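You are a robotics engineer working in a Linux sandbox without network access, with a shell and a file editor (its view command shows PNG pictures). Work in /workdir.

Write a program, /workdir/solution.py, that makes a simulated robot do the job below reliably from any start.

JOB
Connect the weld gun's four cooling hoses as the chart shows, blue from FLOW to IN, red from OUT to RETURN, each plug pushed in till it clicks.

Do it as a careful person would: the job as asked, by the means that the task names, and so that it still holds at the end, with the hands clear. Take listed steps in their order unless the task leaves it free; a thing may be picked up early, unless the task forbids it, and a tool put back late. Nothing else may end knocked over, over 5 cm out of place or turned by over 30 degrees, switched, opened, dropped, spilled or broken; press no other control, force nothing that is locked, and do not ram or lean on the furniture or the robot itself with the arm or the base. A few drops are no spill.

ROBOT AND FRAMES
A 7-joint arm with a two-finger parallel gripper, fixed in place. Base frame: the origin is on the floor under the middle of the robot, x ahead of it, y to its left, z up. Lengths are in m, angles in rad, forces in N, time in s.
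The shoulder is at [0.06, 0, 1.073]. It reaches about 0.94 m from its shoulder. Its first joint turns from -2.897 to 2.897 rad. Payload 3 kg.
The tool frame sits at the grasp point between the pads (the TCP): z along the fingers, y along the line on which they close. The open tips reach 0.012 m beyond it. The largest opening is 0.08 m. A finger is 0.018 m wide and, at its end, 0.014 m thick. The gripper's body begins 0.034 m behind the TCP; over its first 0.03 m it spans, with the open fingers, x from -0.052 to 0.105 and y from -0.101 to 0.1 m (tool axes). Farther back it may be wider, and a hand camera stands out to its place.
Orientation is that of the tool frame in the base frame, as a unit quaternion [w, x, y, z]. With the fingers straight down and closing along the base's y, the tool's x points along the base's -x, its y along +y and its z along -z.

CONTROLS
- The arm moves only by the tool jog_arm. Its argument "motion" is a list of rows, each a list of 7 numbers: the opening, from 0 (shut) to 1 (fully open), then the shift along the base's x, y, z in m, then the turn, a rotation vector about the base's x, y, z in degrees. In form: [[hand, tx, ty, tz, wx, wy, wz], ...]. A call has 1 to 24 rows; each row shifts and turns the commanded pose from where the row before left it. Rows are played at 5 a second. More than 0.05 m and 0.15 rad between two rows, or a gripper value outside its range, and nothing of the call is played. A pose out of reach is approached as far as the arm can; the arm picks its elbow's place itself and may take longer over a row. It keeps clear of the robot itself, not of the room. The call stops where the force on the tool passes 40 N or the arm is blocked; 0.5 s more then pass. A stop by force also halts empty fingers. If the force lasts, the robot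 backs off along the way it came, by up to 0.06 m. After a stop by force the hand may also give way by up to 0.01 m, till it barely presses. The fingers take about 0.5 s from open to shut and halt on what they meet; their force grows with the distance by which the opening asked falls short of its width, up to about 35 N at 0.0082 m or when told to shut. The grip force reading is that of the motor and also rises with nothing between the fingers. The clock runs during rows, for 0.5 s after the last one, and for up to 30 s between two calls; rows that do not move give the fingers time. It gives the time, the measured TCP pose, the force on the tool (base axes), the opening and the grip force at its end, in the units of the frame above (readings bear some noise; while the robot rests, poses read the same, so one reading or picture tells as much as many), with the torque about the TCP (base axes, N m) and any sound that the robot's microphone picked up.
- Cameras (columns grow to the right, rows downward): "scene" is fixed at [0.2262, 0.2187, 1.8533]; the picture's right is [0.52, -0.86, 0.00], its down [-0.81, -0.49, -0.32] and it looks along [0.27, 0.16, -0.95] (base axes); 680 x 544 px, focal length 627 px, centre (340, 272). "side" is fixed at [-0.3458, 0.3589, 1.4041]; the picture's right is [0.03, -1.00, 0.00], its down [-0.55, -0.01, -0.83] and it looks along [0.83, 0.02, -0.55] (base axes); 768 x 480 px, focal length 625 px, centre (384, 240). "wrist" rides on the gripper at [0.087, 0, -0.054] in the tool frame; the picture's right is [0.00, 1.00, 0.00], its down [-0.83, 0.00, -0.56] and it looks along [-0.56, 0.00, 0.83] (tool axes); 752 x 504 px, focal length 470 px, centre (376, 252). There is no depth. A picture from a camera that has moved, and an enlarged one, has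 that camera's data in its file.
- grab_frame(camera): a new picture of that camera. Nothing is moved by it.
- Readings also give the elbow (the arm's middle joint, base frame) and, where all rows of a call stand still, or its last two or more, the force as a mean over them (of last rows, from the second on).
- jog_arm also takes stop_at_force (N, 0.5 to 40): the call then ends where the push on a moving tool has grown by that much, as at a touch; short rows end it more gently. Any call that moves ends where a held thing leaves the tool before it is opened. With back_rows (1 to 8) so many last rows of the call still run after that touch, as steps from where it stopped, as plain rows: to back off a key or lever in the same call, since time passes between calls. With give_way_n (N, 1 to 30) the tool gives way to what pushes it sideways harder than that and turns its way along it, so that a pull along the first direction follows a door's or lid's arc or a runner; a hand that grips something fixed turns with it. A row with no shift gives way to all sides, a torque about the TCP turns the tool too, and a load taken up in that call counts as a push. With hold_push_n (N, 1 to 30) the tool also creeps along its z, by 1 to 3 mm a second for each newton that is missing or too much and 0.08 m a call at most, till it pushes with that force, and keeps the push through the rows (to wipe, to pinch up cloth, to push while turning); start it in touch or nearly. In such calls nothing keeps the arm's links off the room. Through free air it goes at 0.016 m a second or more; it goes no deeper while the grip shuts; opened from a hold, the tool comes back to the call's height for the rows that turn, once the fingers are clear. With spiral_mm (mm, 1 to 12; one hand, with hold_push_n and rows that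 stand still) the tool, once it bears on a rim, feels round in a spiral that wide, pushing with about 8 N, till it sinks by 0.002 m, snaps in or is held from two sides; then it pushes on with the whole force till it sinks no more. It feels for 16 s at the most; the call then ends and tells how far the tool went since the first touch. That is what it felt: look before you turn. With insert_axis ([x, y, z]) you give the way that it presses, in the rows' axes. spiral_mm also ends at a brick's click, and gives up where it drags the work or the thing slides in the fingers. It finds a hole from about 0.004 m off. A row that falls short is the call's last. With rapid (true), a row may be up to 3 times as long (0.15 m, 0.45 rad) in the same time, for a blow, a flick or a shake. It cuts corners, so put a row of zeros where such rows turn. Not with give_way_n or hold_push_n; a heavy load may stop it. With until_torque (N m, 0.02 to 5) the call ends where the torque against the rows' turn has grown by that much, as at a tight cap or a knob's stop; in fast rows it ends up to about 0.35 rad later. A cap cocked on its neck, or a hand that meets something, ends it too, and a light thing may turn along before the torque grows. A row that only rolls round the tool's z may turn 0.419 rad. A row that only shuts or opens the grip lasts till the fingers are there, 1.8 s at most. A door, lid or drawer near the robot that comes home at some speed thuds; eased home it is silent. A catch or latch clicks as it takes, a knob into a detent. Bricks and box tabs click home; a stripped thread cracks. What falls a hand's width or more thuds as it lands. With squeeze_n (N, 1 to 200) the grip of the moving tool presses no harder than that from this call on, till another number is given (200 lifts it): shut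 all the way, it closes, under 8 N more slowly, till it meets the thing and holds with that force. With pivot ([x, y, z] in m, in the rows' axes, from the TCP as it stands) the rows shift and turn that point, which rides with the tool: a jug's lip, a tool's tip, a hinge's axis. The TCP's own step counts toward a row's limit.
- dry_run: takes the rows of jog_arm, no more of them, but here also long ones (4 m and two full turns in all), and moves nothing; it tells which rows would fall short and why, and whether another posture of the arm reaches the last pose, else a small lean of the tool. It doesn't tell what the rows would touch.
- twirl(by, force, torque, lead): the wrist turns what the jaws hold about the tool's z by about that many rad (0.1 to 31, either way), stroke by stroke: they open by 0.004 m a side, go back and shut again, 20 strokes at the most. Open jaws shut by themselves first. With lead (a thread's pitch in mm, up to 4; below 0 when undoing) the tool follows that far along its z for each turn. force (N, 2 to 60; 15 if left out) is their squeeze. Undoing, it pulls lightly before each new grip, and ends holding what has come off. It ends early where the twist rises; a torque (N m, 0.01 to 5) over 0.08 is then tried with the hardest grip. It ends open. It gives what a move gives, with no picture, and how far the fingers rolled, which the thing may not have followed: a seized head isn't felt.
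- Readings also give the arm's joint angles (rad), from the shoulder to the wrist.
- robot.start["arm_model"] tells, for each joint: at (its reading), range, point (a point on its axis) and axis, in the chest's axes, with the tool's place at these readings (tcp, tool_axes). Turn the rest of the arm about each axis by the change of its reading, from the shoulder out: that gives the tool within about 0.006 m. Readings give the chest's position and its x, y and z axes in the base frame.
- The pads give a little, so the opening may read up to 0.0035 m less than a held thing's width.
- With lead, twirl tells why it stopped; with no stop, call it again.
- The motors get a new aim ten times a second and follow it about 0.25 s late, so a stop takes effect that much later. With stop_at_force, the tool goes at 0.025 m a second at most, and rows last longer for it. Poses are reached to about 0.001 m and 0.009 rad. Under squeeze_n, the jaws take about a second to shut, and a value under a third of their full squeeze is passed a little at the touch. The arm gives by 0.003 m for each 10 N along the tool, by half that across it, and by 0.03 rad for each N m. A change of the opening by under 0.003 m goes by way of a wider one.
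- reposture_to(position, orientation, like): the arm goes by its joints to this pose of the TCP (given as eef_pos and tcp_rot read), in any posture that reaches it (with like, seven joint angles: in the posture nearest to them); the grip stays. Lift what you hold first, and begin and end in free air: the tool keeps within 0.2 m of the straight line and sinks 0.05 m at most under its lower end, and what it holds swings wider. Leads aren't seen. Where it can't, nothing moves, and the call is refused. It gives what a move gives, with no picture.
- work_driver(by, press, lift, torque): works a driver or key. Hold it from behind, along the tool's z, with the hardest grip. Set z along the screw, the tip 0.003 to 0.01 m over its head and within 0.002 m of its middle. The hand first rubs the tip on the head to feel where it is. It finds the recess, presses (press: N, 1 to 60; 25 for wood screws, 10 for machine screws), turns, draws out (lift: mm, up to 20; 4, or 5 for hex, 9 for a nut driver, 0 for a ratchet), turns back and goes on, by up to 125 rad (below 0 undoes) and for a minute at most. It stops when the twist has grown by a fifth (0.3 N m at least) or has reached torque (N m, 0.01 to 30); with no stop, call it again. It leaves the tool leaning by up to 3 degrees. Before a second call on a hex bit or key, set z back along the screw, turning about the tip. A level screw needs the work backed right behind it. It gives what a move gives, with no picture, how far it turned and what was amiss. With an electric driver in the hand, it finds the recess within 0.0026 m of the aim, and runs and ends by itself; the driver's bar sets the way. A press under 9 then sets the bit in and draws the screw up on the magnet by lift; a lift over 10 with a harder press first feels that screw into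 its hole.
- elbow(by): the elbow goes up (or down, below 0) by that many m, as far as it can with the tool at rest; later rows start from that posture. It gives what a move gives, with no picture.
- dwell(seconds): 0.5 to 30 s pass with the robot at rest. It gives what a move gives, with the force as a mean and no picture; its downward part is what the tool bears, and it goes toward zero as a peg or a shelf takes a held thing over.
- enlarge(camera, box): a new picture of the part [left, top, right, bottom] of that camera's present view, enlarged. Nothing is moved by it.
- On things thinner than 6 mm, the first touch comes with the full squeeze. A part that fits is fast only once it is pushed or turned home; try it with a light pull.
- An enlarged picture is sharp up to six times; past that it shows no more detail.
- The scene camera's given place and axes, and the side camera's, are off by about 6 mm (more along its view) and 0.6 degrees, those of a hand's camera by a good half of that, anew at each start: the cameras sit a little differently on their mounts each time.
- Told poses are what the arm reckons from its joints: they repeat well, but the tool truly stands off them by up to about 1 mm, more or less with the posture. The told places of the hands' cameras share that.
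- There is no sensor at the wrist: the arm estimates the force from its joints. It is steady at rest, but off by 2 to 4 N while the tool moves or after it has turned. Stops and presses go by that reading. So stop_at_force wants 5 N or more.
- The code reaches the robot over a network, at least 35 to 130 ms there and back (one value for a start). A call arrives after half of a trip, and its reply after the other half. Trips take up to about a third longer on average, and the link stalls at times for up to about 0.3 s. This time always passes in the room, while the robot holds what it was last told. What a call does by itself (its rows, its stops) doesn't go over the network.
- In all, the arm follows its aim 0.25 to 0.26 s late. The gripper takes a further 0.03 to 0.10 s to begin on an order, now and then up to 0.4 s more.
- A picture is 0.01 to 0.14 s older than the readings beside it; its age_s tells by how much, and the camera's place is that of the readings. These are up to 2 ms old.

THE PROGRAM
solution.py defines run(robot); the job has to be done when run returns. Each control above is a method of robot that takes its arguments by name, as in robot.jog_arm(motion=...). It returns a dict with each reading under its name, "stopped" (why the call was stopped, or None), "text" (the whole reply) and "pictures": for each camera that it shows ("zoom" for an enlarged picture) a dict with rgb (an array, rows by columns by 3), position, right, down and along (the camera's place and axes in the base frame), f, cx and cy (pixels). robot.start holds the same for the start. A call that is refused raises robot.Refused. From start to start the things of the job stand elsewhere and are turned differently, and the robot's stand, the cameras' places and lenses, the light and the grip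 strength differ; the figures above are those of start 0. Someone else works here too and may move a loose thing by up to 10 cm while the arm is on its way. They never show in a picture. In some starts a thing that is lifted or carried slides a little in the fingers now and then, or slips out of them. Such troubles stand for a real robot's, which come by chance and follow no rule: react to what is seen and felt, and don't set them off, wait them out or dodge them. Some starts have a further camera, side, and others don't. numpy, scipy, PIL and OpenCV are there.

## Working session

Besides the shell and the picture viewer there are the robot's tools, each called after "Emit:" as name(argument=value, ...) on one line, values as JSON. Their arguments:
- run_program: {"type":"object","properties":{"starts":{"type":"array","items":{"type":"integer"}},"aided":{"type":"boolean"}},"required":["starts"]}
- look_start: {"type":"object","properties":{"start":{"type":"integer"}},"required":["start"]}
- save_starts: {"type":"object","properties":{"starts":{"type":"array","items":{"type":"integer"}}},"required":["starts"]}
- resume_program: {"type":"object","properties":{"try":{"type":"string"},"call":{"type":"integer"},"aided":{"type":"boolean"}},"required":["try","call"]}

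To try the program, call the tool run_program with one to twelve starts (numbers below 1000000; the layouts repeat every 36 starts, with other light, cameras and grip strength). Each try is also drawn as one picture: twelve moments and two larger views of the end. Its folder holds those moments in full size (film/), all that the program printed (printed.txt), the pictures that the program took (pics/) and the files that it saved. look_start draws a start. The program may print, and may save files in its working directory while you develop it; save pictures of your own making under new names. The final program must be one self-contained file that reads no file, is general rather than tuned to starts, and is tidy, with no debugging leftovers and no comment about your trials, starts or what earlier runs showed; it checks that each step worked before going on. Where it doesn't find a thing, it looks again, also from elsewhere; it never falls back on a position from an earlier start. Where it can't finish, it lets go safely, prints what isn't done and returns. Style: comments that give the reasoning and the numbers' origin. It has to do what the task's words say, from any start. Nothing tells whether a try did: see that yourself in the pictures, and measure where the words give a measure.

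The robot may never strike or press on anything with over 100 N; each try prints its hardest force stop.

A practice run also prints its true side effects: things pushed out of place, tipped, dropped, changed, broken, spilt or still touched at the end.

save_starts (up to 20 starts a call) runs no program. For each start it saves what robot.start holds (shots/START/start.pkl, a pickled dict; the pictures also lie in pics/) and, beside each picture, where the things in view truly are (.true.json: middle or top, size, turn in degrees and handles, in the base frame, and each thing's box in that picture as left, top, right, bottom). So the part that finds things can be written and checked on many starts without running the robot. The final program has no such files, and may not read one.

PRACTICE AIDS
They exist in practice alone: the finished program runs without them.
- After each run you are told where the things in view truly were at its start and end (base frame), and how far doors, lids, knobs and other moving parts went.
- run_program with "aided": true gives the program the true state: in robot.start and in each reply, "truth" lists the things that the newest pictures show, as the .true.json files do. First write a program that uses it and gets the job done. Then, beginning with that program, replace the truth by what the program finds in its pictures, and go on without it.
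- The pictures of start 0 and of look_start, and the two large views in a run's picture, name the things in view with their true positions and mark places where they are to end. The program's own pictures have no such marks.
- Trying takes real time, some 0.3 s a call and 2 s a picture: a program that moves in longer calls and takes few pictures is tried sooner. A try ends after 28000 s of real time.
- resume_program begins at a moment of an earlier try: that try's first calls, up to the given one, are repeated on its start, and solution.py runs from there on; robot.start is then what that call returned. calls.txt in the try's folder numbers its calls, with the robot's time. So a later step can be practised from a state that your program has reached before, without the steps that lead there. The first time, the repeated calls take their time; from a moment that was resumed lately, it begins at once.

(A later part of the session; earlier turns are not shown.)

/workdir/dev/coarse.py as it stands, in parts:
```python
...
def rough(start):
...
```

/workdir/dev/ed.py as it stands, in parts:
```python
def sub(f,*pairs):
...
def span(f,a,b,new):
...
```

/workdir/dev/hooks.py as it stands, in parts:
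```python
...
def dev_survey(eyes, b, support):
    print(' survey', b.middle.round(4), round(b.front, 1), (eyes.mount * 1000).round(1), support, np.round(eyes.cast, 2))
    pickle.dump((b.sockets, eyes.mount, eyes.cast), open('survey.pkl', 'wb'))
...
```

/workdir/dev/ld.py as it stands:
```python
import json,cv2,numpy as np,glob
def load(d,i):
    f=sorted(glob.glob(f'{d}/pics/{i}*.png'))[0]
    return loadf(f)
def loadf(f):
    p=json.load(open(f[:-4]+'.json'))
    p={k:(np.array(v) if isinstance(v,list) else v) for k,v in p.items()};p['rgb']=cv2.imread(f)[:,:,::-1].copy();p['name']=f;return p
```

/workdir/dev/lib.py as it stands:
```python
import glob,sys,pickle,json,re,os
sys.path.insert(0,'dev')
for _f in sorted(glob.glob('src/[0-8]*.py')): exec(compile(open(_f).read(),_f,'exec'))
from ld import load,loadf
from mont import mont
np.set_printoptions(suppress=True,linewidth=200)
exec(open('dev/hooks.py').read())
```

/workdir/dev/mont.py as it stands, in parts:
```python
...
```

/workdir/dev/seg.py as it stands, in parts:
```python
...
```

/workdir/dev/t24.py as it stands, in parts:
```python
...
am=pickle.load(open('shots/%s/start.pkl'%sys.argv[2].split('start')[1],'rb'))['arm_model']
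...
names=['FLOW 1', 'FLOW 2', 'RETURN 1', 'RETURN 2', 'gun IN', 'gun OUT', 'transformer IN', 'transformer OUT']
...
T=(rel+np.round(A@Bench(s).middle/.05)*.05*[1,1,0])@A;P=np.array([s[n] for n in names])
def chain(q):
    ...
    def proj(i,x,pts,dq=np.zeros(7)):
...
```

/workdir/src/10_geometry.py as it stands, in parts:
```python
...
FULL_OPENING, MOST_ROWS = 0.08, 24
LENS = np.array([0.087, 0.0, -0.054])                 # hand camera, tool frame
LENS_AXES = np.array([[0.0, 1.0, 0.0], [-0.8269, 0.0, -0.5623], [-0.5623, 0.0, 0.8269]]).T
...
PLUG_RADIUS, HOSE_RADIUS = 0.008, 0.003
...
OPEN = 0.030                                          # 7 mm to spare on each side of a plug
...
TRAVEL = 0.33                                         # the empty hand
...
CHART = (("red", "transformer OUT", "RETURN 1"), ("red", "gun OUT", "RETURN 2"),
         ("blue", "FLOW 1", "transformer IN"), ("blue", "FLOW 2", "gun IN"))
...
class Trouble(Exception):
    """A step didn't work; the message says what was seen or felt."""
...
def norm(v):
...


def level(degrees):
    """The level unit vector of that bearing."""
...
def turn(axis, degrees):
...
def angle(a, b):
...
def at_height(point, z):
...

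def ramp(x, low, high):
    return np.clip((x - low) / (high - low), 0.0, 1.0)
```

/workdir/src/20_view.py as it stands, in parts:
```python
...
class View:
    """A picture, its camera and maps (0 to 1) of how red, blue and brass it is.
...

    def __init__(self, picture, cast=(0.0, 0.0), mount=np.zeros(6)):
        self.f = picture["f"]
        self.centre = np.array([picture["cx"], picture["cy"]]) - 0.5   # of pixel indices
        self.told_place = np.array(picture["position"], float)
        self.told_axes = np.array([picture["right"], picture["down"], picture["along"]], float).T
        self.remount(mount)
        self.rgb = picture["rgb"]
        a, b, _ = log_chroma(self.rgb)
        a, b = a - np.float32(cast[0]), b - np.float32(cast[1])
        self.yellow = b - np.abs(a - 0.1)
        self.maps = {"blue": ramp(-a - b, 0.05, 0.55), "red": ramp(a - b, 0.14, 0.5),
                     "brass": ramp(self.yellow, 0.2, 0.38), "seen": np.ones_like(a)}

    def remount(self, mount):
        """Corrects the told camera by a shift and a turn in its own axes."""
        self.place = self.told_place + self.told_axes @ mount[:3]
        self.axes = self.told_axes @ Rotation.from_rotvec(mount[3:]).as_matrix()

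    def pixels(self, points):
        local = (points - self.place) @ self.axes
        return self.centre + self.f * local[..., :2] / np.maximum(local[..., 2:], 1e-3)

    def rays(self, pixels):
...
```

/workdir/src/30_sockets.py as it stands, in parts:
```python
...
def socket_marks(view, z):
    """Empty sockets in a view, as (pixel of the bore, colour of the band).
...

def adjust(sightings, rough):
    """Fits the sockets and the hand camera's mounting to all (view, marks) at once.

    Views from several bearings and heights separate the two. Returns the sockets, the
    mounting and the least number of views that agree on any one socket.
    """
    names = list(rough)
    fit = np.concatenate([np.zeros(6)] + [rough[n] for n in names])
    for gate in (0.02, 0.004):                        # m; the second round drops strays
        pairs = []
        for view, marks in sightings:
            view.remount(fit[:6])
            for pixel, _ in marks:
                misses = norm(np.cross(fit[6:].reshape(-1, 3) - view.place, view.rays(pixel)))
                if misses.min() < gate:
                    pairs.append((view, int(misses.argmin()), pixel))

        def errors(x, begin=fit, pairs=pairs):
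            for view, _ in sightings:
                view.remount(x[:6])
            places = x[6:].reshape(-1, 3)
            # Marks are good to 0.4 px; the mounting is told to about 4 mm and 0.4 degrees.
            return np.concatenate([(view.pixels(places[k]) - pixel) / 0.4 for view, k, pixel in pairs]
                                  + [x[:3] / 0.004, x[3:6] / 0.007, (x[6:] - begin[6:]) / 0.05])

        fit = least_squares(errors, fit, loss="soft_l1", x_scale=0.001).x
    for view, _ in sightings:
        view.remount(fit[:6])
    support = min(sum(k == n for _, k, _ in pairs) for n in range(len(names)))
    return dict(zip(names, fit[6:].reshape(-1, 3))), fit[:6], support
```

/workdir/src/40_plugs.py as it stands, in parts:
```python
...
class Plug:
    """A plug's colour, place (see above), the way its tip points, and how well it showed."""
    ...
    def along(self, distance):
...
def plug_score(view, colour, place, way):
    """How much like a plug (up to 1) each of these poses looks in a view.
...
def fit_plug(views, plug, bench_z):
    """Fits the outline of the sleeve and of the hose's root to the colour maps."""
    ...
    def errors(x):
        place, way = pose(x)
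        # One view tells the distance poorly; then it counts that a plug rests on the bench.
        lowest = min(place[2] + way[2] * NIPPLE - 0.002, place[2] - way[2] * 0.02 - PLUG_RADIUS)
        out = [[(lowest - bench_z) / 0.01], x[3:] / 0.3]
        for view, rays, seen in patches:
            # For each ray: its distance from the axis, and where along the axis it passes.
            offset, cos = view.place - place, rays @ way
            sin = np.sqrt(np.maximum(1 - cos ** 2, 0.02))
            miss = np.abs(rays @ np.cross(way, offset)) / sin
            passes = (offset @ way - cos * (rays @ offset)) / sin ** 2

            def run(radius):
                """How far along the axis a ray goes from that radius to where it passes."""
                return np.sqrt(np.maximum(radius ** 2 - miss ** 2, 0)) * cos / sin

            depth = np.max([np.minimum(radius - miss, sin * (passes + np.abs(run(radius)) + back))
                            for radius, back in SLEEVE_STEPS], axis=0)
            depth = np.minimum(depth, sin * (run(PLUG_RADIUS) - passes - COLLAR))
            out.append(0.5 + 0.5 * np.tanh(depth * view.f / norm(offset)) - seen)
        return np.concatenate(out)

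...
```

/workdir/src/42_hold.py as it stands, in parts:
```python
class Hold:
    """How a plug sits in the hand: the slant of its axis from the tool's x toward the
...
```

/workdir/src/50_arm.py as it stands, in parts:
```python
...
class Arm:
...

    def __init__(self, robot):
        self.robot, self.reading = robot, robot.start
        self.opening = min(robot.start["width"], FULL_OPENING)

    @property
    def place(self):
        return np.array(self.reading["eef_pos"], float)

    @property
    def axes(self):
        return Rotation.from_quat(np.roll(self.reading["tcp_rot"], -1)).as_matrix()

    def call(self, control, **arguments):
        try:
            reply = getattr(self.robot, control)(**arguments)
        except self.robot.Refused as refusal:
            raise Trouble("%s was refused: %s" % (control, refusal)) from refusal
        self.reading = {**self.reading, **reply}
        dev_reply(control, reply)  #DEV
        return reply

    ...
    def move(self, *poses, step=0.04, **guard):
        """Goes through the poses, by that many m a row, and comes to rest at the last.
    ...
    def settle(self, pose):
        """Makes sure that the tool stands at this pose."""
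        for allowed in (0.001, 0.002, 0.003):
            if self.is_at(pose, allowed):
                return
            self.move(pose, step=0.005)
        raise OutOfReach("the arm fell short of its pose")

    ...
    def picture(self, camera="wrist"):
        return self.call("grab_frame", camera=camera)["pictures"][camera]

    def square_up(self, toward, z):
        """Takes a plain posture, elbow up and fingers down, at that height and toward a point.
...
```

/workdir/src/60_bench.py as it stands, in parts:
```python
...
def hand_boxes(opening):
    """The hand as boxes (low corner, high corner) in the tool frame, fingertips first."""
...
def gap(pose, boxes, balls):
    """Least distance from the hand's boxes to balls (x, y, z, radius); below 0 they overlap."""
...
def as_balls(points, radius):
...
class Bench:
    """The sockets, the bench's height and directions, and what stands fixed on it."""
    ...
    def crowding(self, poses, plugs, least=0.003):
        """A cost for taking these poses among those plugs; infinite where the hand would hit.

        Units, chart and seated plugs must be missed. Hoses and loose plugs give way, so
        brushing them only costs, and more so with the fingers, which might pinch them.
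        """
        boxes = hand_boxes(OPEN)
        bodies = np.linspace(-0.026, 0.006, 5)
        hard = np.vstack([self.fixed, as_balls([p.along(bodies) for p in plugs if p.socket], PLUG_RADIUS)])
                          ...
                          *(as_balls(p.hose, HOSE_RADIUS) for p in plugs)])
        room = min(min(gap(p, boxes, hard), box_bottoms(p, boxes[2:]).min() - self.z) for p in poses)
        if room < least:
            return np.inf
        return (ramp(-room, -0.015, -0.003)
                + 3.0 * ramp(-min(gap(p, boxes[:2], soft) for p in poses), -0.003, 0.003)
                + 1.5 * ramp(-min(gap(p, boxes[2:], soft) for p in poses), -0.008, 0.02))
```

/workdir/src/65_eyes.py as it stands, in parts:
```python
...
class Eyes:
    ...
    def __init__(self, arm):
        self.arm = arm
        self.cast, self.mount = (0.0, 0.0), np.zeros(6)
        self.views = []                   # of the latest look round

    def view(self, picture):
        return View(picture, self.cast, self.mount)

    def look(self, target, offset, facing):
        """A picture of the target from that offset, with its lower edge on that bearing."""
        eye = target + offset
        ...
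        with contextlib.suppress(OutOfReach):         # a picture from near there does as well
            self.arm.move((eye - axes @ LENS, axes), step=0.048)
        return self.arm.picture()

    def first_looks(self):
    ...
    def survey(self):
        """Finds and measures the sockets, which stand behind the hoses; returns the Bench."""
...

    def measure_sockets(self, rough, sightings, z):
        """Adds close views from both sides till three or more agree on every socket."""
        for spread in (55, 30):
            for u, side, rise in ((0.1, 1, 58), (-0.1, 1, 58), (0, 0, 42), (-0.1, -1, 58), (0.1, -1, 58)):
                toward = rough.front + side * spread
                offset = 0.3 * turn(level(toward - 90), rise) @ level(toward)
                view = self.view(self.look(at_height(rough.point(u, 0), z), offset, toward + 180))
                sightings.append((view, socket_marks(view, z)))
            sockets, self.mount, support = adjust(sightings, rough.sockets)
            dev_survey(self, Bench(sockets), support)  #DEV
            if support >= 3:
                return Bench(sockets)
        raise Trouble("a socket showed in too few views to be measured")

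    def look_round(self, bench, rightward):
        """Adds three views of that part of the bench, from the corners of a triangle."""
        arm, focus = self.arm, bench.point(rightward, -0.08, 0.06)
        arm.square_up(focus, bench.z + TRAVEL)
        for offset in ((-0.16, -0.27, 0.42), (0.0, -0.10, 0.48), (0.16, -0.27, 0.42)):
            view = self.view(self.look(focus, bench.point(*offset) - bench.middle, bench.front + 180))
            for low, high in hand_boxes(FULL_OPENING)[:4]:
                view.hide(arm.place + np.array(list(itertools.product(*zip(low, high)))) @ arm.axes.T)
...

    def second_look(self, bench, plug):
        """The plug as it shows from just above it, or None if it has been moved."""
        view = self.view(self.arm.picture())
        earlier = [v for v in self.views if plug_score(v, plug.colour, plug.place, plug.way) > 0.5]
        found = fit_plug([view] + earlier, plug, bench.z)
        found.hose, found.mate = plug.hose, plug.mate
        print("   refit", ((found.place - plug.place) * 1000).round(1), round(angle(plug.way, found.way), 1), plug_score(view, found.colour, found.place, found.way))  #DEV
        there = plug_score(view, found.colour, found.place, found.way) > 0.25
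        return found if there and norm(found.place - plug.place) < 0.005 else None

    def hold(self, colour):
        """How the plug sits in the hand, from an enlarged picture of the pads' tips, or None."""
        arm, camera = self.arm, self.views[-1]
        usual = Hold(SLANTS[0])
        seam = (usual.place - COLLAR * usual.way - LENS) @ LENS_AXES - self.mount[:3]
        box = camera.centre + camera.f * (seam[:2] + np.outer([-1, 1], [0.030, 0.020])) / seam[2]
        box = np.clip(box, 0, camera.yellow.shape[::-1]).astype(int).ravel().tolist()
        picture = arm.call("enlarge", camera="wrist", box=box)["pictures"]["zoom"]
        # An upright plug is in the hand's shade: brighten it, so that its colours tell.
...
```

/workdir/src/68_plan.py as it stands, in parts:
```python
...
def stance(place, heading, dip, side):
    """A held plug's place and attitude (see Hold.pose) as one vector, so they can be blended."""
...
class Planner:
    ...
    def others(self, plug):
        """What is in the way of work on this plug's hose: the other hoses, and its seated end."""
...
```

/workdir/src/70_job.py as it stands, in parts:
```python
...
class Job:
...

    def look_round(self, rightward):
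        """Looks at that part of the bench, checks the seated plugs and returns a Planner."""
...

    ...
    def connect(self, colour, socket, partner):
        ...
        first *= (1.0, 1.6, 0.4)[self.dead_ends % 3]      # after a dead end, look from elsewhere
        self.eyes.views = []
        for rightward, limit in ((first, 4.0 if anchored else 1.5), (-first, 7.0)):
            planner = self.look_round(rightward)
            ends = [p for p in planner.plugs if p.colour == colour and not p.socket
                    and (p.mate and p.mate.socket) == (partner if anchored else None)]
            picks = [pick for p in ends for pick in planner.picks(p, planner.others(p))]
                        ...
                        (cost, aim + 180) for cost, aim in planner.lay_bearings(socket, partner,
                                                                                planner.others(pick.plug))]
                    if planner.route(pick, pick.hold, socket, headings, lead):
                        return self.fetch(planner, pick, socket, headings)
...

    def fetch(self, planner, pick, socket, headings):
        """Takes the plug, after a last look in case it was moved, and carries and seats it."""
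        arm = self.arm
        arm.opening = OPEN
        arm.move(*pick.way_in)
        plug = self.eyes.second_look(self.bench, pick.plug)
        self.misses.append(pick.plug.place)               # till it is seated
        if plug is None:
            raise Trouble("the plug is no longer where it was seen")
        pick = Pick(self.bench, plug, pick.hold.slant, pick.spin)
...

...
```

```bash
cd /workdir && cat >> dev/t24.py <<'E'
# covariance design
Q=[('transformer OUT',[-1.1,-1.2,2.,1.5,.2,1.,1.6]),('RETURN 1',[.2,.9,.6,1.5,.5,.7,-1.8]),('RETURN 1',[.2,1.,.7,1.4,-2.7,-.1,1.9]),('gun OUT',[2.8,-1.5,-1.8,1.1,-.4,1.3,-1.6]),('RETURN 2',[1.4,1.,-.6,1.7,1.2,-.1,-.4]),('RETURN 2',[1.4,1.,-.7,1.5,2.7,0,-1.9]),('FLOW 1',[2.9,-1.1,-2.1,2.,0,.3,-1.4]),('transformer IN',[1.5,1.1,-.5,1.,-.4,1.3,1.9]),('FLOW 2',[1.7,.9,-.9,2.,-.4,.3,1.8]),('gun IN',[.7,.7,-.2,1.8,2.,.5,-2.2])]
def tool(q):
    R=np.eye(3)
    for k in range(7): R=Rotation.from_rotvec(R@am['axis'][k]*(q[k]-am['at'][k])).as_matrix()@R
    return R@np.array(am['tool_axes']).T
G=[]
for n,q in Q:
    c=chain(q);k=names.index(n);R=tool(q);L=R@LENS_AXES;g=np.zeros((3,37));tip=R@(Hold(41).place+.01*Hold(41).way-LENS)
    g[:,30:]=np.cross(c[:,0],T[k]-c[:,1]).T;g[:,6+3*k:9+3*k]=-np.eye(3)
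    Pm=np.eye(3)-np.outer(R[:,1],R[:,1]);g[:,:3]=Pm@L;g[:,3:6]=Pm@np.cross(L.T,tip).T;G.append(g[:2])
x0=np.r_[mt,P.ravel(),np.zeros(7)];H=[]
for i,(k,p) in enumerate(obs):
    f=lambda x:proj(i,x,x[6:30].reshape(-1,3)[k],x[30:]).ravel()
    J=np.array([(f(x0+1e-6*e)-f(x0))/1e-6 for e in np.eye(37)]).T
    Cn=.08**2*np.eye(len(J))+J[:,:6]@np.diag([7e-5]*3+[1.5e-4]*3)**2@J[:,:6].T
    H.append(J.T@np.linalg.inv(Cn)@J if len(J) else np.zeros((37,37)))
pr=np.diag(1/np.r_[[.004]*3,[.005]*3,[.05]*24,[.0018]*7]**2)
def ev(S):
    Cv=np.linalg.inv(pr+sum(H[i] for i in S));return np.array([np.sqrt(np.trace(g@Cv@g.T)) for g in G])*1000
# unmodelled
Ht=pr+sum(H[:8]);K=np.vstack([-np.linalg.solve(Ht[:30,:30],Ht[:30,30:]),np.eye(7)])
print('unmodelled',np.round([np.sqrt(((g@K)**2).sum())*1.8 for g in G],1))
S=list(range(8));print(S,ev(S).round(1),[len(k) for k,_ in obs])
for _ in range(6):
    i=min(set(range(len(H)))-set(S),key=lambda i:(ev(S+[i])**2).sum());S.append(i);print(i,ev(S).round(1))
print('all',ev(range(len(H))).round(1))
print('predicted',[(g@(r.x-x0)*-1000).round(1).tolist() for g in G])
E
python3 dev/t24.py runs/032_start22 runs/030_start22 | cut -c1-330 | sed 's/\[-0.0, -*0.0, 1.073[0-9]*\].*//'
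```

```text
[ 0.2 -0.5 -0.1] [0.9 0.2 0.2 1.8 0.  1.3 0.3] [0.0, 0.0, 1.0732] [0.5, 0.6, 0.6]
[ 0.  -0.1  0. ] [ 0.7  0.1  0.1  1.9 -0.   1.3  0. ] [0.0, 0.0, 1.0732] [0.1, 0.1, 0.2]
[-0.3  0.5  0.1] [ 0.5  0.2 -0.1  1.8 -0.   1.3 -0.3] [0.0, 0.0, 1.0732] [0.7, 0.6, 0.6]
[0.  0.  0.1] [ 0.5  0.2  0.   2.1 -0.1  0.7 -0.9] [0.0, 0.0, 1.0732] [0.1, 0.1, 0.1]
[ 0.   0.1 -0.1] [ 0.8  0.2  0.1  2.  -0.1  0.8 -0.8] [0.0, 0.0, 1.0732] [0.3, 0.3, 0.3]
[0.1 0.  0. ] [ 0.7  0.1  0.   2.2  0.   0.5 -0. ] [0.0, 0.0, 1.0732] [0.5, 0.5, 0.1]
[ 0.2 -0.3  0. ] [0.9 0.2 0.1 2.1 0.1 0.7 0.9] [0.0, 0.0, 1.0732] [0.4, 0.3, 0.4]
[-0.1  0.1 -0.4] [ 0.7  0.2 -0.   2.   0.1  0.8  0.7] [0.0, 0.0, 1.0732] [0.3, 0.3, 0.2]
[-0.1 -0.1 -0.1] [ 0.7 -0.   0.2  2.3 -1.4  0.6 -0.7] [0.0, 0.0, 1.0732] [0.6, 0.5, 0.2]
[ 0.  -0.1 -0.1] [ 0.7  0.1  0.1  1.5 -0.   1.7 -0. ] [0.0, 0.0, 1.0732] [0.3, 0.4, 0.1]
[-0.1 -0.1  0. ] [ 0.6 -0.   0.1  2.3  1.4  0.6  0.7] [0.0, 0.0, 1.0732] [0.1, 0.1, 0.4]
[-0.2  0.2  0.1] [ 0.7  0.1 -0.2  2.2  0.5  0.6 -1.7] [0.0, 0.0, 1.0732] [0.3, 0.3, 0.2]
[0. 0. 0.] [ 1.8  1.  -1.6  2.1  1.5  1.4 -2.1] [0.0, 0.0, 1.0732] [0.0, 0.0, 0.0]
[ 0.2 -0.2  0. ] [ 2.1  1.2 -1.6  2.1  1.4  1.4 -0.8] [0.0, 0.0, 1.0732] [0.8, 0.5, 0.3]
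[ 0.  -0.1  0. ] [ 2.1  1.3 -1.7  1.9  1.3  1.5  0.1] [0.0, 0.0, 1.0732] [0.8, 0.8, 0.5]
[-0.1 -0.2 -0.1] [ 0.8  0.1  0.3  2.2 -0.5  0.6  1.7] [0.0, 0.0, 1.0732] [0.7, 0.7, 0.6]
[0. 0. 0.] [-0.3  0.7  1.5  2.1 -1.2  1.1  2.1] [0.0, 0.0, 1.0732] [0.1, 0.2, 0.1]
[ 0.2 -0.4 -0.1] [-0.6  1.   1.6  2.1 -1.2  1.2  0.7] [0.0, 0.0, 1.0732] [0.3, 0.2, 0.2]
[-0.2  0.1  0.1] [-0.5  1.2  1.6  1.9 -1.2  1.3 -0.1] [0.0, 0.0, 1.0732] [0.5, 0.3, 0.3]
0 [ 0.6 -1.7  1. ] max 2.3 rms 0.59 [ 0.8 -1.6 -0.   3.5  4.8 -2.3] [-0.  0.  0.  0.  0. -0. -0.]
0 [-0.2 -0.3 -0.2] max 0.5 rms 0.24 [ 2.6 -2.   0.5  4.6 -0.7 -3.8] [-0.7  0.5  1.1 -0.6  2.6 -1.9 -1.6]
0 [ 0.  -0.1 -0.1] max 0.2 rms 0.25 [ 2.7 -1.9  0.5  5.  -0.9 -3.8] [-1.   0.5  1.1 -0.8  2.6 -2.1 -1.8]
1 [ 0.5 -1.6  0.9] max 2.2 rms 0.55 [ 1.2 -1.6  0.1  3.3  4.  -2.6] [-0.  0.  0.  0.  0. -0.  0.]
1 [-0.6 -0.2 -0.2] max 0.8 rms 0.14 [ 2.7 -2.   0.8  4.6 -0.4 -4.9] [ 0.   0.1  0.9 -0.4  2.4 -2.  -0.4]
1 [-0.  -0.1 -0.1] max 0.2 rms 0.14 [ 2.7 -1.9  0.7  5.  -0.3 -5.2] [-0.9  0.1  0.9 -0.5  2.5 -2.1 -0.2]
unmodelled [1.6 1.  1.4 2.  1.3 1.5 1.6 1.2 1.3 1. ]
[0, 1, 2, 3, 4, 5, 6, 7] [1.2 0.5 0.8 1.4 0.7 0.8 1.1 0.7 0.6 0.4] [6, 8, 6, 6, 6, 8, 6, 6, 7, 8, 8, 6, 6, 8, 8, 5, 5, 8, 8]
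17 [0.5 0.2 0.3 0.4 0.3 0.4 0.3 0.3 0.3 0.3]
12 [0.3 0.2 0.3 0.3 0.2 0.2 0.2 0.3 0.2 0.2]
14 [0.2 0.2 0.2 0.3 0.2 0.2 0.2 0.2 0.2 0.2]
10 [0.2 0.2 0.2 0.2 0.2 0.2 0.2 0.2 0.2 0.1]
18 [0.2 0.2 0.2 0.2 0.2 0.2 0.2 0.2 0.1 0.1]
8 [0.2 0.2 0.2 0.2 0.2 0.2 0.2 0.2 0.1 0.1]
all [0.2 0.1 0.2 0.2 0.1 0.1 0.2 0.1 0.1 0.1]
predicted [[0.1, 1.1], [0.0, 0.5], [0.8, 0.6], [0.2, 0.6], [-0.2, 1.3], [0.3, 1.4], [-0.2, 0.9], [0.3, 1.1], [0.0, 0.7], [0.0, 1.1]]
```

```bash
cd /workdir && sed -n 480,486p runs/030_start22/calls.txt | tr '\n' ';'; sed -n 143,148p runs/030_start22/calls.txt | tr '\n' ';'; cat > solution.py <<'E'
def run(robot):
    def show(r): print(r['time'],r['eef_pos'],r['force'],r['moment'],r.get('heard'),(r['stopped'] or '')[:150])
    show(robot.start)
    z=[[0]*7]
    r=robot.jog_arm(motion=z*4,hold_push_n=30,spiral_mm=3,insert_axis=[0,0,-1]);show(r)
    if 'snap' in str(r.get('heard')): return
    r=robot.jog_arm(motion=z*5,give_way_n=2);show(r)
    r=robot.jog_arm(motion=z*8,hold_push_n=25,insert_axis=[0,0,-1]);show(r)
E
```

```text
480 934.6 s jog_arm;481 934.6 s enlarge;482 936.0 s jog_arm;483 941.8 s jog_arm;484 943.4 s jog_arm;485 944.8 s jog_arm;486 944.8 s enlarge;143 245.7 s jog_arm;144 245.8 s enlarge;145 247.2 s jog_arm;146 254.1 s jog_arm;147 255.7 s jog_arm;148 257.7 s jog_arm;
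```

Emit:
resume_program(try="030_start22", call=146)

```text
start 22: the program ran to its end; ended at 275 s after 3 calls; force stops 0; side effects: cool red hose b is still touched; cool red hose is still touched; picture: runs/033_start22/film.png
truly, at the start (base frame, m): blue hose middle [0.239, 0.646, 0.744]; blue hose plug middle [0.099, 0.761, 0.748], turned -129.0 degrees; blue hose plug middle [0.378, 0.53, 0.748], turned 50.0 degrees; red hose middle [0.349, 0.594, 0.744]; red hose plug middle [0.259, 0.752, 0.748], turned -140.0 degrees; red hose plug middle [0.469, 0.456, 0.748], turned -144.0 degrees; blue hose middle [0.568, 0.282, 0.744]; blue hose plug middle [0.432, 0.4, 0.748], turned -130.0 degrees; blue hose plug middle [0.704, 0.162, 0.748], turned -130.0 degrees; red hose middle [0.559, 0.183, 0.744]; red hose plug middle [0.452, 0.329, 0.748], turned -143.0 degrees; red hose plug middle [0.665, 0.036, 0.748], turned -143.0 degrees
truly, at the end (base frame, m): blue hose middle [0.239, 0.646, 0.744]; blue hose plug middle [0.099, 0.761, 0.748], turned -129.0 degrees; blue hose plug middle [0.378, 0.53, 0.748], turned -128.0 degrees; red hose middle [0.672, 0.43, 0.906]; red hose plug middle [0.709, 0.351, 0.815], turned -71.0 degrees; red hose plug middle [0.615, 0.492, 0.811], turned 36.0 degrees; blue hose middle [0.568, 0.282, 0.744]; blue hose plug middle [0.431, 0.4, 0.748], turned -131.0 degrees; blue hose plug middle [0.704, 0.162, 0.748], turned 50.0 degrees; red hose middle [0.479, 0.547, 0.859]; red hose plug middle [0.408, 0.61, 0.831], turned 153.0 degrees; red hose plug middle [0.565, 0.545, 0.809], turned 124.0 degrees; hose chart middle [0.706, 0.679, 0.873], turned -60.0 degrees
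254.1 [0.6077, 0.4878, 0.8253] [3.7, 1.4, 1.0] [0.18, 0.57, 0.29] None stopped in row 4: it sank and bears again, or is held from two sides; the commanded pose is now the measured one
271.1 [0.6071, 0.4874, 0.8255] [-0.1, 3.5, 8.0] [0.27, 0.34, 0.43] None 
272.7 [0.6073, 0.4874, 0.8255] [-3.0, 3.5, 7.3] [0.09, 0.18, 0.16] None 
274.8 [0.6073, 0.4875, 0.8224] [-4.1, 1.5, 21.9] [0.15, 0.27, 0.27] None
```

```bash
cd /workdir && cat > dev/t25.py <<'E'
exec(open('dev/lib.py').read())
d='runs/030_start26';s,mt,cast=pickle.load(open(d+'/survey.pkl','rb'));b=Bench(s)
order=[n for c,*p in CHART for n in p]
for k,so in enumerate(order):
    if k<2: continue
    cl,_,pl=pickle.load(open(d+'/look%02d.pkl'%(k+1),'rb'));P=[]
    for c,p,w,sk,h in pl:
        if sk:
            q=Plug(c,p,w,sk);P.append(q)
            if not(k%2 and sk==order[k-1]): q.hose=h
    print(so)
    for H in (Hold(40,.008),Hold(40,.005)):
      o=[]
      for side in range(-190,11,10):
        pose=H.pose(stance(s[so],0,90,b.front+90+side));B=hand_boxes(OPEN)
        if b.crowding([pose],P)==np.inf: continue
        root=gap(pose,B,as_balls([p.along(np.linspace(-.034,-.056,5)) for p in P],.003));hose=min(gap(pose,B,as_balls(p.hose,.003)) for p in P)
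        o.append('%d:%.0f/%.0f'%(side,root*1e3,hose*1e3))
      print('   ',*o)
E
python3 dev/t25.py; for so in "RETURN 2" "FLOW 1" "FLOW 2" "gun IN" "transformer IN"; do echo "$so"; python3 - "$so" <<'E'
import glob,re,sys
o=[]
for d in sorted(glob.glob('/workdir/runs/024*')+glob.glob('/workdir/runs/030*')+glob.glob('/workdir/runs/016*')):
    for s in open(d+'/log.txt').read().split('\n== '):
        n=s.count('SEAT '+sys.argv[1])
        if n: o.append((int(re.findall(r'route side (-?\d+)',s)[-1]),n))
print('  ',*['%d%s'%(a,'!'*(n-1)) for a,n in sorted(o)])
E
done
```

```text
gun OUT
    -190:1000/127 -180:1000/113 -170:1000/111 -160:1000/113 -150:1000/112 -140:1000/110 -130:1000/114 -120:1000/126 -110:1000/140 -100:1000/146 -90:1000/153 -80:1000/161 -70:1000/169 -60:1000/179 -50:1000/191 -40:1000/203 -30:1000/217 -20:1000/1000
    -190:1000/131 -180:1000/117 -170:1000/114 -160:1000/120 -150:1000/120 -140:1000/115 -130:1000/116 -120:1000/127 -110:1000/141 -100:1000/147 -90:1000/154 -80:1000/161 -70:1000/169 -60:1000/178 -50:1000/190 -40:1000/202 -30:1000/215 -20:1000/230
RETURN 2
    -160:-11/-25 -120:-11/-10 -110:-2/-5 -100:8/-2 -90:20/2 -80:32/7 -70:40/13 -60:43/19 -50:46/27
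    -110:-5/-7 -100:5/-4 -90:17/-1 -80:29/5 -70:37/10 -60:42/17 -50:44/24
FLOW 1
    -150:11/2 -140:10/11 -130:15/16 -120:31/11 -110:43/-3 -100:50/-12 -90:57/-4 -80:55/-16 -70:52/-24 -60:48/-15 -50:43/-11 -40:39/-14 -30:36/-25 -20:33/-27 -10:27/-27 0:20/-25 10:9/-18
    -150:11/2 -140:13/13 -130:15/16 -120:31/8 -110:43/-5 -100:50/-12 -90:55/-7 -80:52/-18 -70:49/-22 -60:45/-13 -50:40/-9 -40:37/-17 -30:34/-27 -20:31/-25 -10:25/-25 0:17/-27 10:6/-16
transformer IN
    -170:10/-12 -160:1/-9 -150:-6/-11 -30:-6/-12 -20:1/-27 -10:10/-27
    -170:7/-14 -160:-1/-11 -150:-9/-12 -100:-7/-10 -90:-8/-9 -80:-7/-9 -30:-9/-12 -20:-1/-25 -10:7/-24 0:17/-23
FLOW 2
    -150:-7/-23 -120:-11/-13 -110:-2/-3 -100:8/8 -90:20/21 -80:32/34 -70:40/32 -60:43/19 -50:42/4 -40:26/0 -30:21/-2 -20:17/-14 -10:-2/-26
    -150:-10/-24 -110:-5/-5 -100:5/5 -90:17/18 -80:29/32 -70:37/31 -60:42/17 -50:40/4 -40:26/1 -30:24/-2 -20:17/-14 -10:-0/-27
gun IN
    -180:4/-56 -150:-9/-16 -140:-5/-5 -120:9/10 -110:21/23 -100:20/21 -90:14/15 -80:10/11 -70:2/7
    -180:2/-55 -150:-7/-16 -140:-6/-4 -120:8/9 -110:19/21 -100:18/18 -90:13/14 -80:8/11 -70:-0/5
RETURN 2
   -115!! -115!! -110 -110 -110 -110 -110 -110 -110 -110 -110! -110! -105 -105 -105 -105 -105 -105!! -100 -100 -100 -100 -100
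FLOW 1
   -70 -65 -60 -60 -55 -55 -50 -50 -50 -50 -45 -45 -45 -40 -40 -40 -40 -40 -40 -40 -35 -30
FLOW 2
   -190 -150 -150 -150!! -110 -100 -100 -100 -100 -100 -100 -100 -100 -100 -100 -95 -95 -95 -95 -95 -95 -95 -95!! -90 -85
gun IN
   -95 -90 -90 -90! -85 -85 -80 -80 -80 -80 -80 -80 -75 -75 -75 -75 -75 -75 -75 -70 -70 -70!
transformer IN
   -175 -175 -175 -175 -175 -175 -170 -170 -170 -170 -170 -170 -165 -165 -165 -160 -160 -160 -160 -155 -155 -150
```

```bash
cd /workdir && cp -r src dev/bak/src_030 && python3 - <<'E'
exec(open('/workdir/dev/ed.py').read())
sub('10_geometry.py','''def ramp(x, low, high):
    return np.clip((x - low) / (high - low), 0.0, 1.0)
''','''def ramp(x, low, high):
    return np.clip((x - low) / (high - low), 0.0, 1.0)


def joint_lines(model, reading):
    """The joints' axes and a point on each, in the base frame, at this reading."""
    turned, shift = np.array(reading["chest axes"], float).T, np.array(reading["chest position"], float)
    axes, points = [], []
    for axis, point, change in zip(model["axis"], model["point"],
                                   np.subtract(reading["joint angles"], model["at"])):
        axes.append(turned @ axis)
        points.append(turned @ point + shift)
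        step = turn(axes[-1], np.degrees(change))
        turned, shift = step @ turned, step @ (shift - points[-1]) + points[-1]
    return np.array([axes, points])


def corrected(place, axes, lines, offsets):
    """The true pose for a told one, if the joints stand off their readings by these offsets."""
    return (place + offsets @ np.cross(lines[0], place - lines[1]),
            Rotation.from_rotvec(offsets @ lines[0]).as_matrix() @ axes)
''')
sub('20_view.py','mount=np.zeros(6)','calibration=np.zeros(13)','        self.remount(mount)\n','''        self.lines = picture.get("joint lines", np.zeros((2, 7, 3)))
        self.calibrate(calibration)
''')
span('20_view.py','    def remount','    def pixels','''    def calibrate(self, calibration):
        """Corrects the told camera: a shift and a turn in its own axes, then 7 joint offsets."""
        place, axes = corrected(self.told_place, self.told_axes, self.lines, calibration[6:])
        self.place = place + axes @ calibration[:3]
        self.axes = axes @ Rotation.from_rotvec(calibration[3:6]).as_matrix()

''')
span('30_sockets.py','def adjust',None,'''def adjust(sightings, rough):
    """Fits the sockets, the hand camera's mounting and the joints' offsets to all (view, marks).

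    Views from several bearings and postures separate them. Returns the sockets, the
    calibration (see View) and the least number of views that agree on any one socket.
    """
    # The mounting is told to about 4 mm and 0.35 degrees; 1 mm at the tool is 2 mrad a joint.
    spread = np.repeat([0.004, 0.006, 0.002], [3, 3, 7])
    calibration, places = np.zeros(13), np.array(list(rough.values()))
    for gate in (0.02, 0.003):                        # m; the second round drops strays
        matches = []
        for view, marks in sightings:
            view.calibrate(calibration)
            pixels = np.reshape([pixel for pixel, _ in marks], (-1, 2))
            misses = norm(np.cross(places - view.place, view.rays(pixels)[:, None]))
            near = misses.min(1) < gate
            matches.append((view, misses.argmin(1)[near], pixels[near]))

        def errors(x, begin=places, matches=matches):
            out = [x[:13] / spread, (x[13:] - begin.ravel()) / 0.05]
            for view, which, pixels in matches:
                view.calibrate(x[:13])
                out.append((view.pixels(x[13:].reshape(-1, 3)[which]) - pixels).ravel() / 0.25)   # px
            return np.concatenate(out)

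        fit = least_squares(errors, np.r_[calibration, places.ravel()], loss="soft_l1", x_scale=0.001).x
        calibration, places = fit[:13], fit[13:].reshape(-1, 3)
    support = np.bincount(np.concatenate([which for _, which, _ in matches]), minlength=len(places)).min()
    return dict(zip(rough, places)), calibration, support


''')
span('50_arm.py','    def __init__','    def call','''    def __init__(self, robot):
        self.robot, self.reading = robot, robot.start
        self.opening = min(robot.start["width"], FULL_OPENING)
        self.calibrate(np.zeros(7))

    def calibrate(self, offsets):
        """Sets the joints' offsets, and from them the tool's true pose at the latest reading."""
        self.offsets, self.lines = offsets, joint_lines(self.robot.start["arm_model"], self.reading)
        told = Rotation.from_quat(np.roll(self.reading["tcp_rot"], -1)).as_matrix()
        self.place, self.axes = corrected(np.array(self.reading["eef_pos"]), told, self.lines, offsets)

''')
sub('50_arm.py','''        self.reading = {**self.reading, **reply}
''','''        self.reading = {**self.reading, **reply}
        self.calibrate(self.offsets)
''','''        return self.call("grab_frame", camera=camera)["pictures"][camera]
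''','''        return {**self.call("grab_frame", camera=camera)["pictures"][camera], "joint lines": self.lines}

    def close_up(self, box):
        return {**self.call("enlarge", camera="wrist", box=box)["pictures"]["zoom"], "joint lines": self.lines}
''','for allowed in (0.001, 0.002, 0.003):','for allowed in (0.0006, 0.0008, 0.002, 0.003):')
sub('65_eyes.py','self.cast, self.mount = (0.0, 0.0), np.zeros(6)','self.cast, self.calibration = (0.0, 0.0), np.zeros(13)',
'View(picture, self.cast, self.mount)','View(picture, self.cast, self.calibration)',
'self.mount[:3]','self.calibration[:3]',
'arm.call("enlarge", camera="wrist", box=box)["pictures"]["zoom"]','arm.close_up(box)',
'''            self.arm.move((eye - axes @ LENS, axes), step=0.048)
        return self.arm.picture()
''','''            self.arm.move(*[(eye - axes @ LENS, axes)] * 4, step=0.048)   # repeated, to stand still
        return self.arm.picture()

    def look_from(self, target, toward, rise, distance):
        """A view of the target from that bearing, that many degrees up and that far off."""
        return self.view(self.look(target, distance * turn(level(toward - 90), rise) @ level(toward), toward + 180))
''','''        views = []
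        for toward in bench.front + np.array([-40, 0, 40]):
            offset = 0.4 * turn(level(toward - 90), 42) @ level(toward)
            views.append(self.view(self.look(bench.point(0, 0, 0.07), offset, toward + 180)))
''','''        views = [self.look_from(bench.point(0, 0, 0.07), bench.front + swing, 42, 0.4) for swing in (-40, 0, 40)]
''')
span('65_eyes.py','    def measure_sockets','    def look_round','''    def measure_sockets(self, rough, sightings, z):
        """Adds close views from both sides, also with the elbow down, as it is when seating."""
        for side in (1, -1):
            self.arm.square_up(rough.middle, rough.z + TRAVEL)
            for rightward, swing, rise, distance in ((-0.1, 55, 58, 0.3), (0.1, 55, 58, 0.3), (0, 70, 40, 0.36),
                                                     (0, 0, 48, 0.3), (0, -40, 50, 0.3)):
                view = self.look_from(at_height(rough.point(side * rightward, 0), z),
                                      rough.front + side * swing, rise, distance)
                sightings.append((view, socket_marks(view, z)))
                if swing == 70:           # from here the elbow goes down on the far side
                    self.arm.call("elbow", by=-0.14)
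                    view = self.view(self.arm.picture())
                    sightings.append((view, socket_marks(view, z)))
        sockets, self.calibration, support = adjust(sightings, rough.sockets)
        self.arm.calibrate(self.calibration[6:])
        dev_survey(self, Bench(sockets), support)  #DEV
        if support < 3:
            raise Trouble("a socket showed in too few views to be measured")
        return Bench(sockets)

''')
span('65_eyes.py','    def second_look','    def hold','''    def second_look(self, bench, plug):
        """Measures the plug anew from just above it; tells whether it is still there."""
        view = self.view(self.arm.picture())
        earlier = [v for v in self.views if plug_score(v, plug.colour, plug.place, plug.way) > 0.5]
        found = fit_plug([view] + earlier, plug, bench.z)
        print("   refit", ((found.place - plug.place) * 1000).round(1), round(angle(plug.way, found.way), 1), plug_score(view, found.colour, found.place, found.way))  #DEV
        if plug_score(view, found.colour, found.place, found.way) < 0.25 or norm(found.place - plug.place) > 0.007:
            return False
        plug.place, plug.way = found.place, found.way
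        return True

''')
sub('70_job.py','''        arm = self.arm
        arm.opening = OPEN
        arm.move(*pick.way_in)
        plug = self.eyes.second_look(self.bench, pick.plug)
        self.misses.append(pick.plug.place)               # till it is seated
        if plug is None:
''','''        arm, plug = self.arm, pick.plug
        self.misses.append(plug.place)                    # till it is seated
        arm.opening = OPEN
        arm.move(*pick.way_in)
        if not self.eyes.second_look(self.bench, plug):
''','planner.others(pick.plug))\n        self.misses','planner.others(plug))\n        self.misses')
sub('40_plugs.py','''        out = [[(lowest - bench_z) / 0.01], x[3:] / 0.3]
''','''        out = [[(lowest - bench_z) / 0.01, min(lowest + 0.0015 - bench_z, 0) / 0.0001], x[3:] / 0.3]
''',"then it counts that a plug rests on the bench.","then it counts that a plug rests on the bench,\n        # and never in it.")
sub('60_bench.py','''        room = min(''','''        roots = as_balls([p.along(np.linspace(-0.056, -0.034, 5)) for p in plugs if p.socket], HOSE_RADIUS)
        room = min(''','''                + 3.0 * ramp''','''                + 4.0 * ramp(-min(gap(p, boxes, roots) for p in poses), -0.005, 0.007)
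                + 3.0 * ramp''','''brushing them only costs, and more so with the fingers, which might pinch them.
''','''brushing them only costs: more with the fingers, which might pinch them, and most
        just over a seated plug, where a hose is too stiff to be pushed aside.
''')
E
sed -i 's/eyes.mount/eyes.calibration/g' dev/hooks.py; grep -n "mount" src/*.py; cat dev/ld.py; dev/build.sh
```

```text
src/30_sockets.py:76:    """Fits the sockets, the hand camera's mounting and the joints' offsets to all (view, marks).
src/30_sockets.py:81:    # The mounting is told to about 4 mm and 0.35 degrees; 1 mm at the tool is 2 mrad a joint.
import json,cv2,numpy as np,glob
def load(d,i):
    f=sorted(glob.glob(f'{d}/pics/{i}*.png'))[0]
    return loadf(f)
def loadf(f):
    p=json.load(open(f[:-4]+'.json'))
    p={k:(np.array(v) if isinstance(v,list) else v) for k,v in p.items()};p['rgb']=cv2.imread(f)[:,:,::-1].copy();p['name']=f;return p
1491 solution.py
```

```bash
cd /workdir && python3 dev/seg.py runs/030_start23 'trying|free'; python3 dev/seg.py runs/030_start27 'trying|free|draw '
```

```text
== ('red', 'RETURN 1', 'transformer OUT') 68.5
  look 2 call 52
     0 red transformer OUT mate 2
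     2 red [ -46 -172   14] head -98 dip 60 sc 0.87 mate 0
     3 blue [-405 -261    8] head -177 dip -0 sc 0.92 mate 4
     4 blue [ -25 -234    9] head 2 dip -2 sc 0.92 mate 3
     5 blue [  52 -137    9] head 175 dip -1 sc 0.87 end [ 396 -147    1]
   picks [(2, 42.0, 0, 0.0), (2, 42.0, 15, 0.03), (2, 42.0, -15, 0.13), (2, 42.0, -30, 0.52)]
   route side -65 heading 22 dip 55 cost 1.14 stretch 0.566 of 24
   refit [-0.2  0.2 -0.6] 0.2 1.0
   hold 61 slant 41.0 back 21.5 shallow 4.0 y -0.3 res 0.06 0.0147 [ 0.7  0.4 -0.   2.4 -0.   0.   0. ]
   route side -60 heading 22 dip 55 cost 2.19 stretch 0.570 of 22
free wrist [0.243, 1.171, 0.414, 0.998, -2.543, -0.571, 1.702]
      call 65 99.4 jog_arm  {'OOR': 'row 1 (row 1: joint 5, 6 at its end (1 is at the shoulder); short by 0.005 m and 0.052 rad)'} [0.0, -0.5, -1.0] [0.633, 0.4677, 0.859
      call 66 100.1 jog_arm  {'OOR': 'row 1 (row 1: joint 5, 6 at its end (1 is at the shoulder); short by 0.006 m and 0.052 rad)'} [-0.4, -0.1, -1.2] [0.6314, 0.4663, 0.
      call 67 100.9 jog_arm  {'OOR': 'row 1 (row 1: joint 5, 6 at its end (1 is at the shoulder); short by 0.005 m and 0.052 rad)'} [-1.7, -0.6, -1.2] [0.6305, 0.4655, 0.
      call 68 101.6 jog_arm  {'OOR': 'row 1 (row 1: joint 5, 6 at its end (1 is at the shoulder); short by 0.008 m and 0.07 rad)'} [-0.5, -1.2, -2.0] [0.6292, 0.4643, 0.8
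      call 69 102.4 jog_arm  {'OOR': 'row 1 (row 1: joint 5, 6 at its end (1 is at the shoulder); short by 0.007 m and 0.07 rad)'} [-0.7, -0.3, -1.4] [0.628, 0.463, 0.864
trying again: the arm couldn't follow its way
== ('blue', 'FLOW 2', 'gun IN') 427.4
  look 10 call 245
     6 blue [-405 -261    9] head -177 dip -2 sc 0.92 mate 7
     7 blue [ -26 -234    9] head 2 dip -2 sc 0.92 mate 6
   picks [(6, 42.0, 0, 0.0), (6, 35.0, 0, 0.7), (7, 42.0, 0, 2.0), (7, 35.0, 0, 2.7)]
   route side -95 heading 150 dip 55 cost 2.52 stretch 0.507 of 154
   refit [-0.3 -0.1 -1. ] 3.6 1.0
   hold 254 slant 41.3 back 21.0 shallow 7.1 y 0.1 res 0.23 0.0147 [1.  0.4 0.2 2.3 1.4 0.6 0.7]
   route side -95 heading 150 dip 55 cost 2.48 stretch 0.507 of 112
free wrist [0.365, 0.717, 0.175, 2.091, -0.161, -0.499, -0.079]
   hold 261 slant 41.1 back 19.6 shallow 9.1 y -0.2 res 0.07 0.0147 [-0.2  0.9  0.8  1.8 -2.5  0.2  1.8]
   hold 263 slant 41.0 back 19.8 shallow 8.9 y -0.3 res 0.06 0.0147 [-0.3  0.9  0.8  1.8 -2.4  0.1  1.7]
   SEAT FLOW 2 [-0.   0.5 -1.2] [-0.0003, 0.0, -0.0062] [-4.0, -0.6, 3.2]
== ('blue', 'FLOW 2', 'gun IN') 307.2
  look 8 call 190
     6 blue [ -44 -250    8] head -12 dip -1 sc 0.92 mate 7
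     7 blue [-419 -186    8] head 169 dip -0 sc 0.92 mate 6
   picks [(6, 42.0, 0, 2.0), (7, 42.0, 0, 2.0), (6, 35.0, 0, 2.7), (7, 35.0, 0, 2.7)]
  look 9 call 198
     6 blue [-419 -186    8] head 169 dip -0 sc 0.92 mate 7
     7 blue [ -44 -250    8] head -12 dip -2 sc 0.88 mate 6
   picks [(6, 42.0, 0, 2.0), (7, 42.0, 0, 2.0), (6, 35.0, 0, 2.7), (7, 35.0, 0, 2.7)]
   route side -95 heading 150 dip 55 cost 2.64 stretch 0.499 of 154
   refit [ 0.2 -0.1  0.2] 0.4 1.0
   hold 207 slant 40.8 back 20.9 shallow 8.0 y 0.4 res 0.62 0.015 [0.8 0.7 0.6 2.  1.3 0.2 0.9]
   route side -95 heading 150 dip 55 cost 2.66 stretch 0.498 of 122
      dry 208 (row 7: joint 6 at its end (1 is at the shoulder); short by 0.02
   route side -100 heading 150 dip 55 cost 3.40 stretch 0.498 of 121
      dry 209 (row 8: joint 6 at its end (1 is at the shoulder); short by 0.173 m
   ... 11
      call 217 366.2 jog_arm  {'OOR': 'row 13 (row 13: joint 6 at its end (1 is at the shoulder); short by 0.007 m and 0.0 rad)'} [1.2, -0.6, 0.2] [0.6048, 0.3113, 0.9271
free wrist [0.853, 0.709, -0.089, 2.096, 0.45, -0.52, -0.122]
   hold 222 slant 36.7 back 19.4 shallow 8.9 y 0.6 res 0.09 0.0147 [ 1.6  1.  -0.9  1.8  2.5  0.2 -1.6]
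   SEAT FLOW 2 [-1.  -1.1 -0.5] [-0.0015, -0.0009, -0.0058] [2.7, -0.2, -1.5]
== ('blue', 'gun IN', 'FLOW 2') 393.8
  look 10 call 235
     6 blue FLOW 2 mate 7
     7 blue [301 -32  16] head -20 dip 29 sc 0.78 mate 6
   picks []
  look 11 call 243
     6 blue FLOW 2 mate 7
     7 blue [301 -31  17] head -18 dip 30 sc 0.64 mate 6
   picks []
draw [259 -18  42] [-49.  30. -49.] [ 238 -149   66] [-75.  30. -75.] 29.889641366079097 2.629654226239073
      call 247 427.7 jog_arm stopped in row 9: the force on the tool changed by as much as was asked; the commanded pos {} [1.3, -3.0, 1.3] [0.7655, 0.2758, 0.811]
trying again: the hand met something on its way down
== ('blue', 'gun IN', 'FLOW 2') 443.7
  look 12 call 258
     6 blue FLOW 2 mate 7
     7 blue [301 -32  17] head -18 dip 30 sc 0.86 mate 6
   picks []
  look 13 call 266
     6 blue FLOW 2 mate 7
     7 blue [301 -31  17] head -17 dip 30 sc 0.68 mate 6
   picks []
draw [222 -18  43] [-223.   30. -223.] [ 207 -130   66] [-255.   30. -255.] 29.716564391438837 2.399170684983627
```

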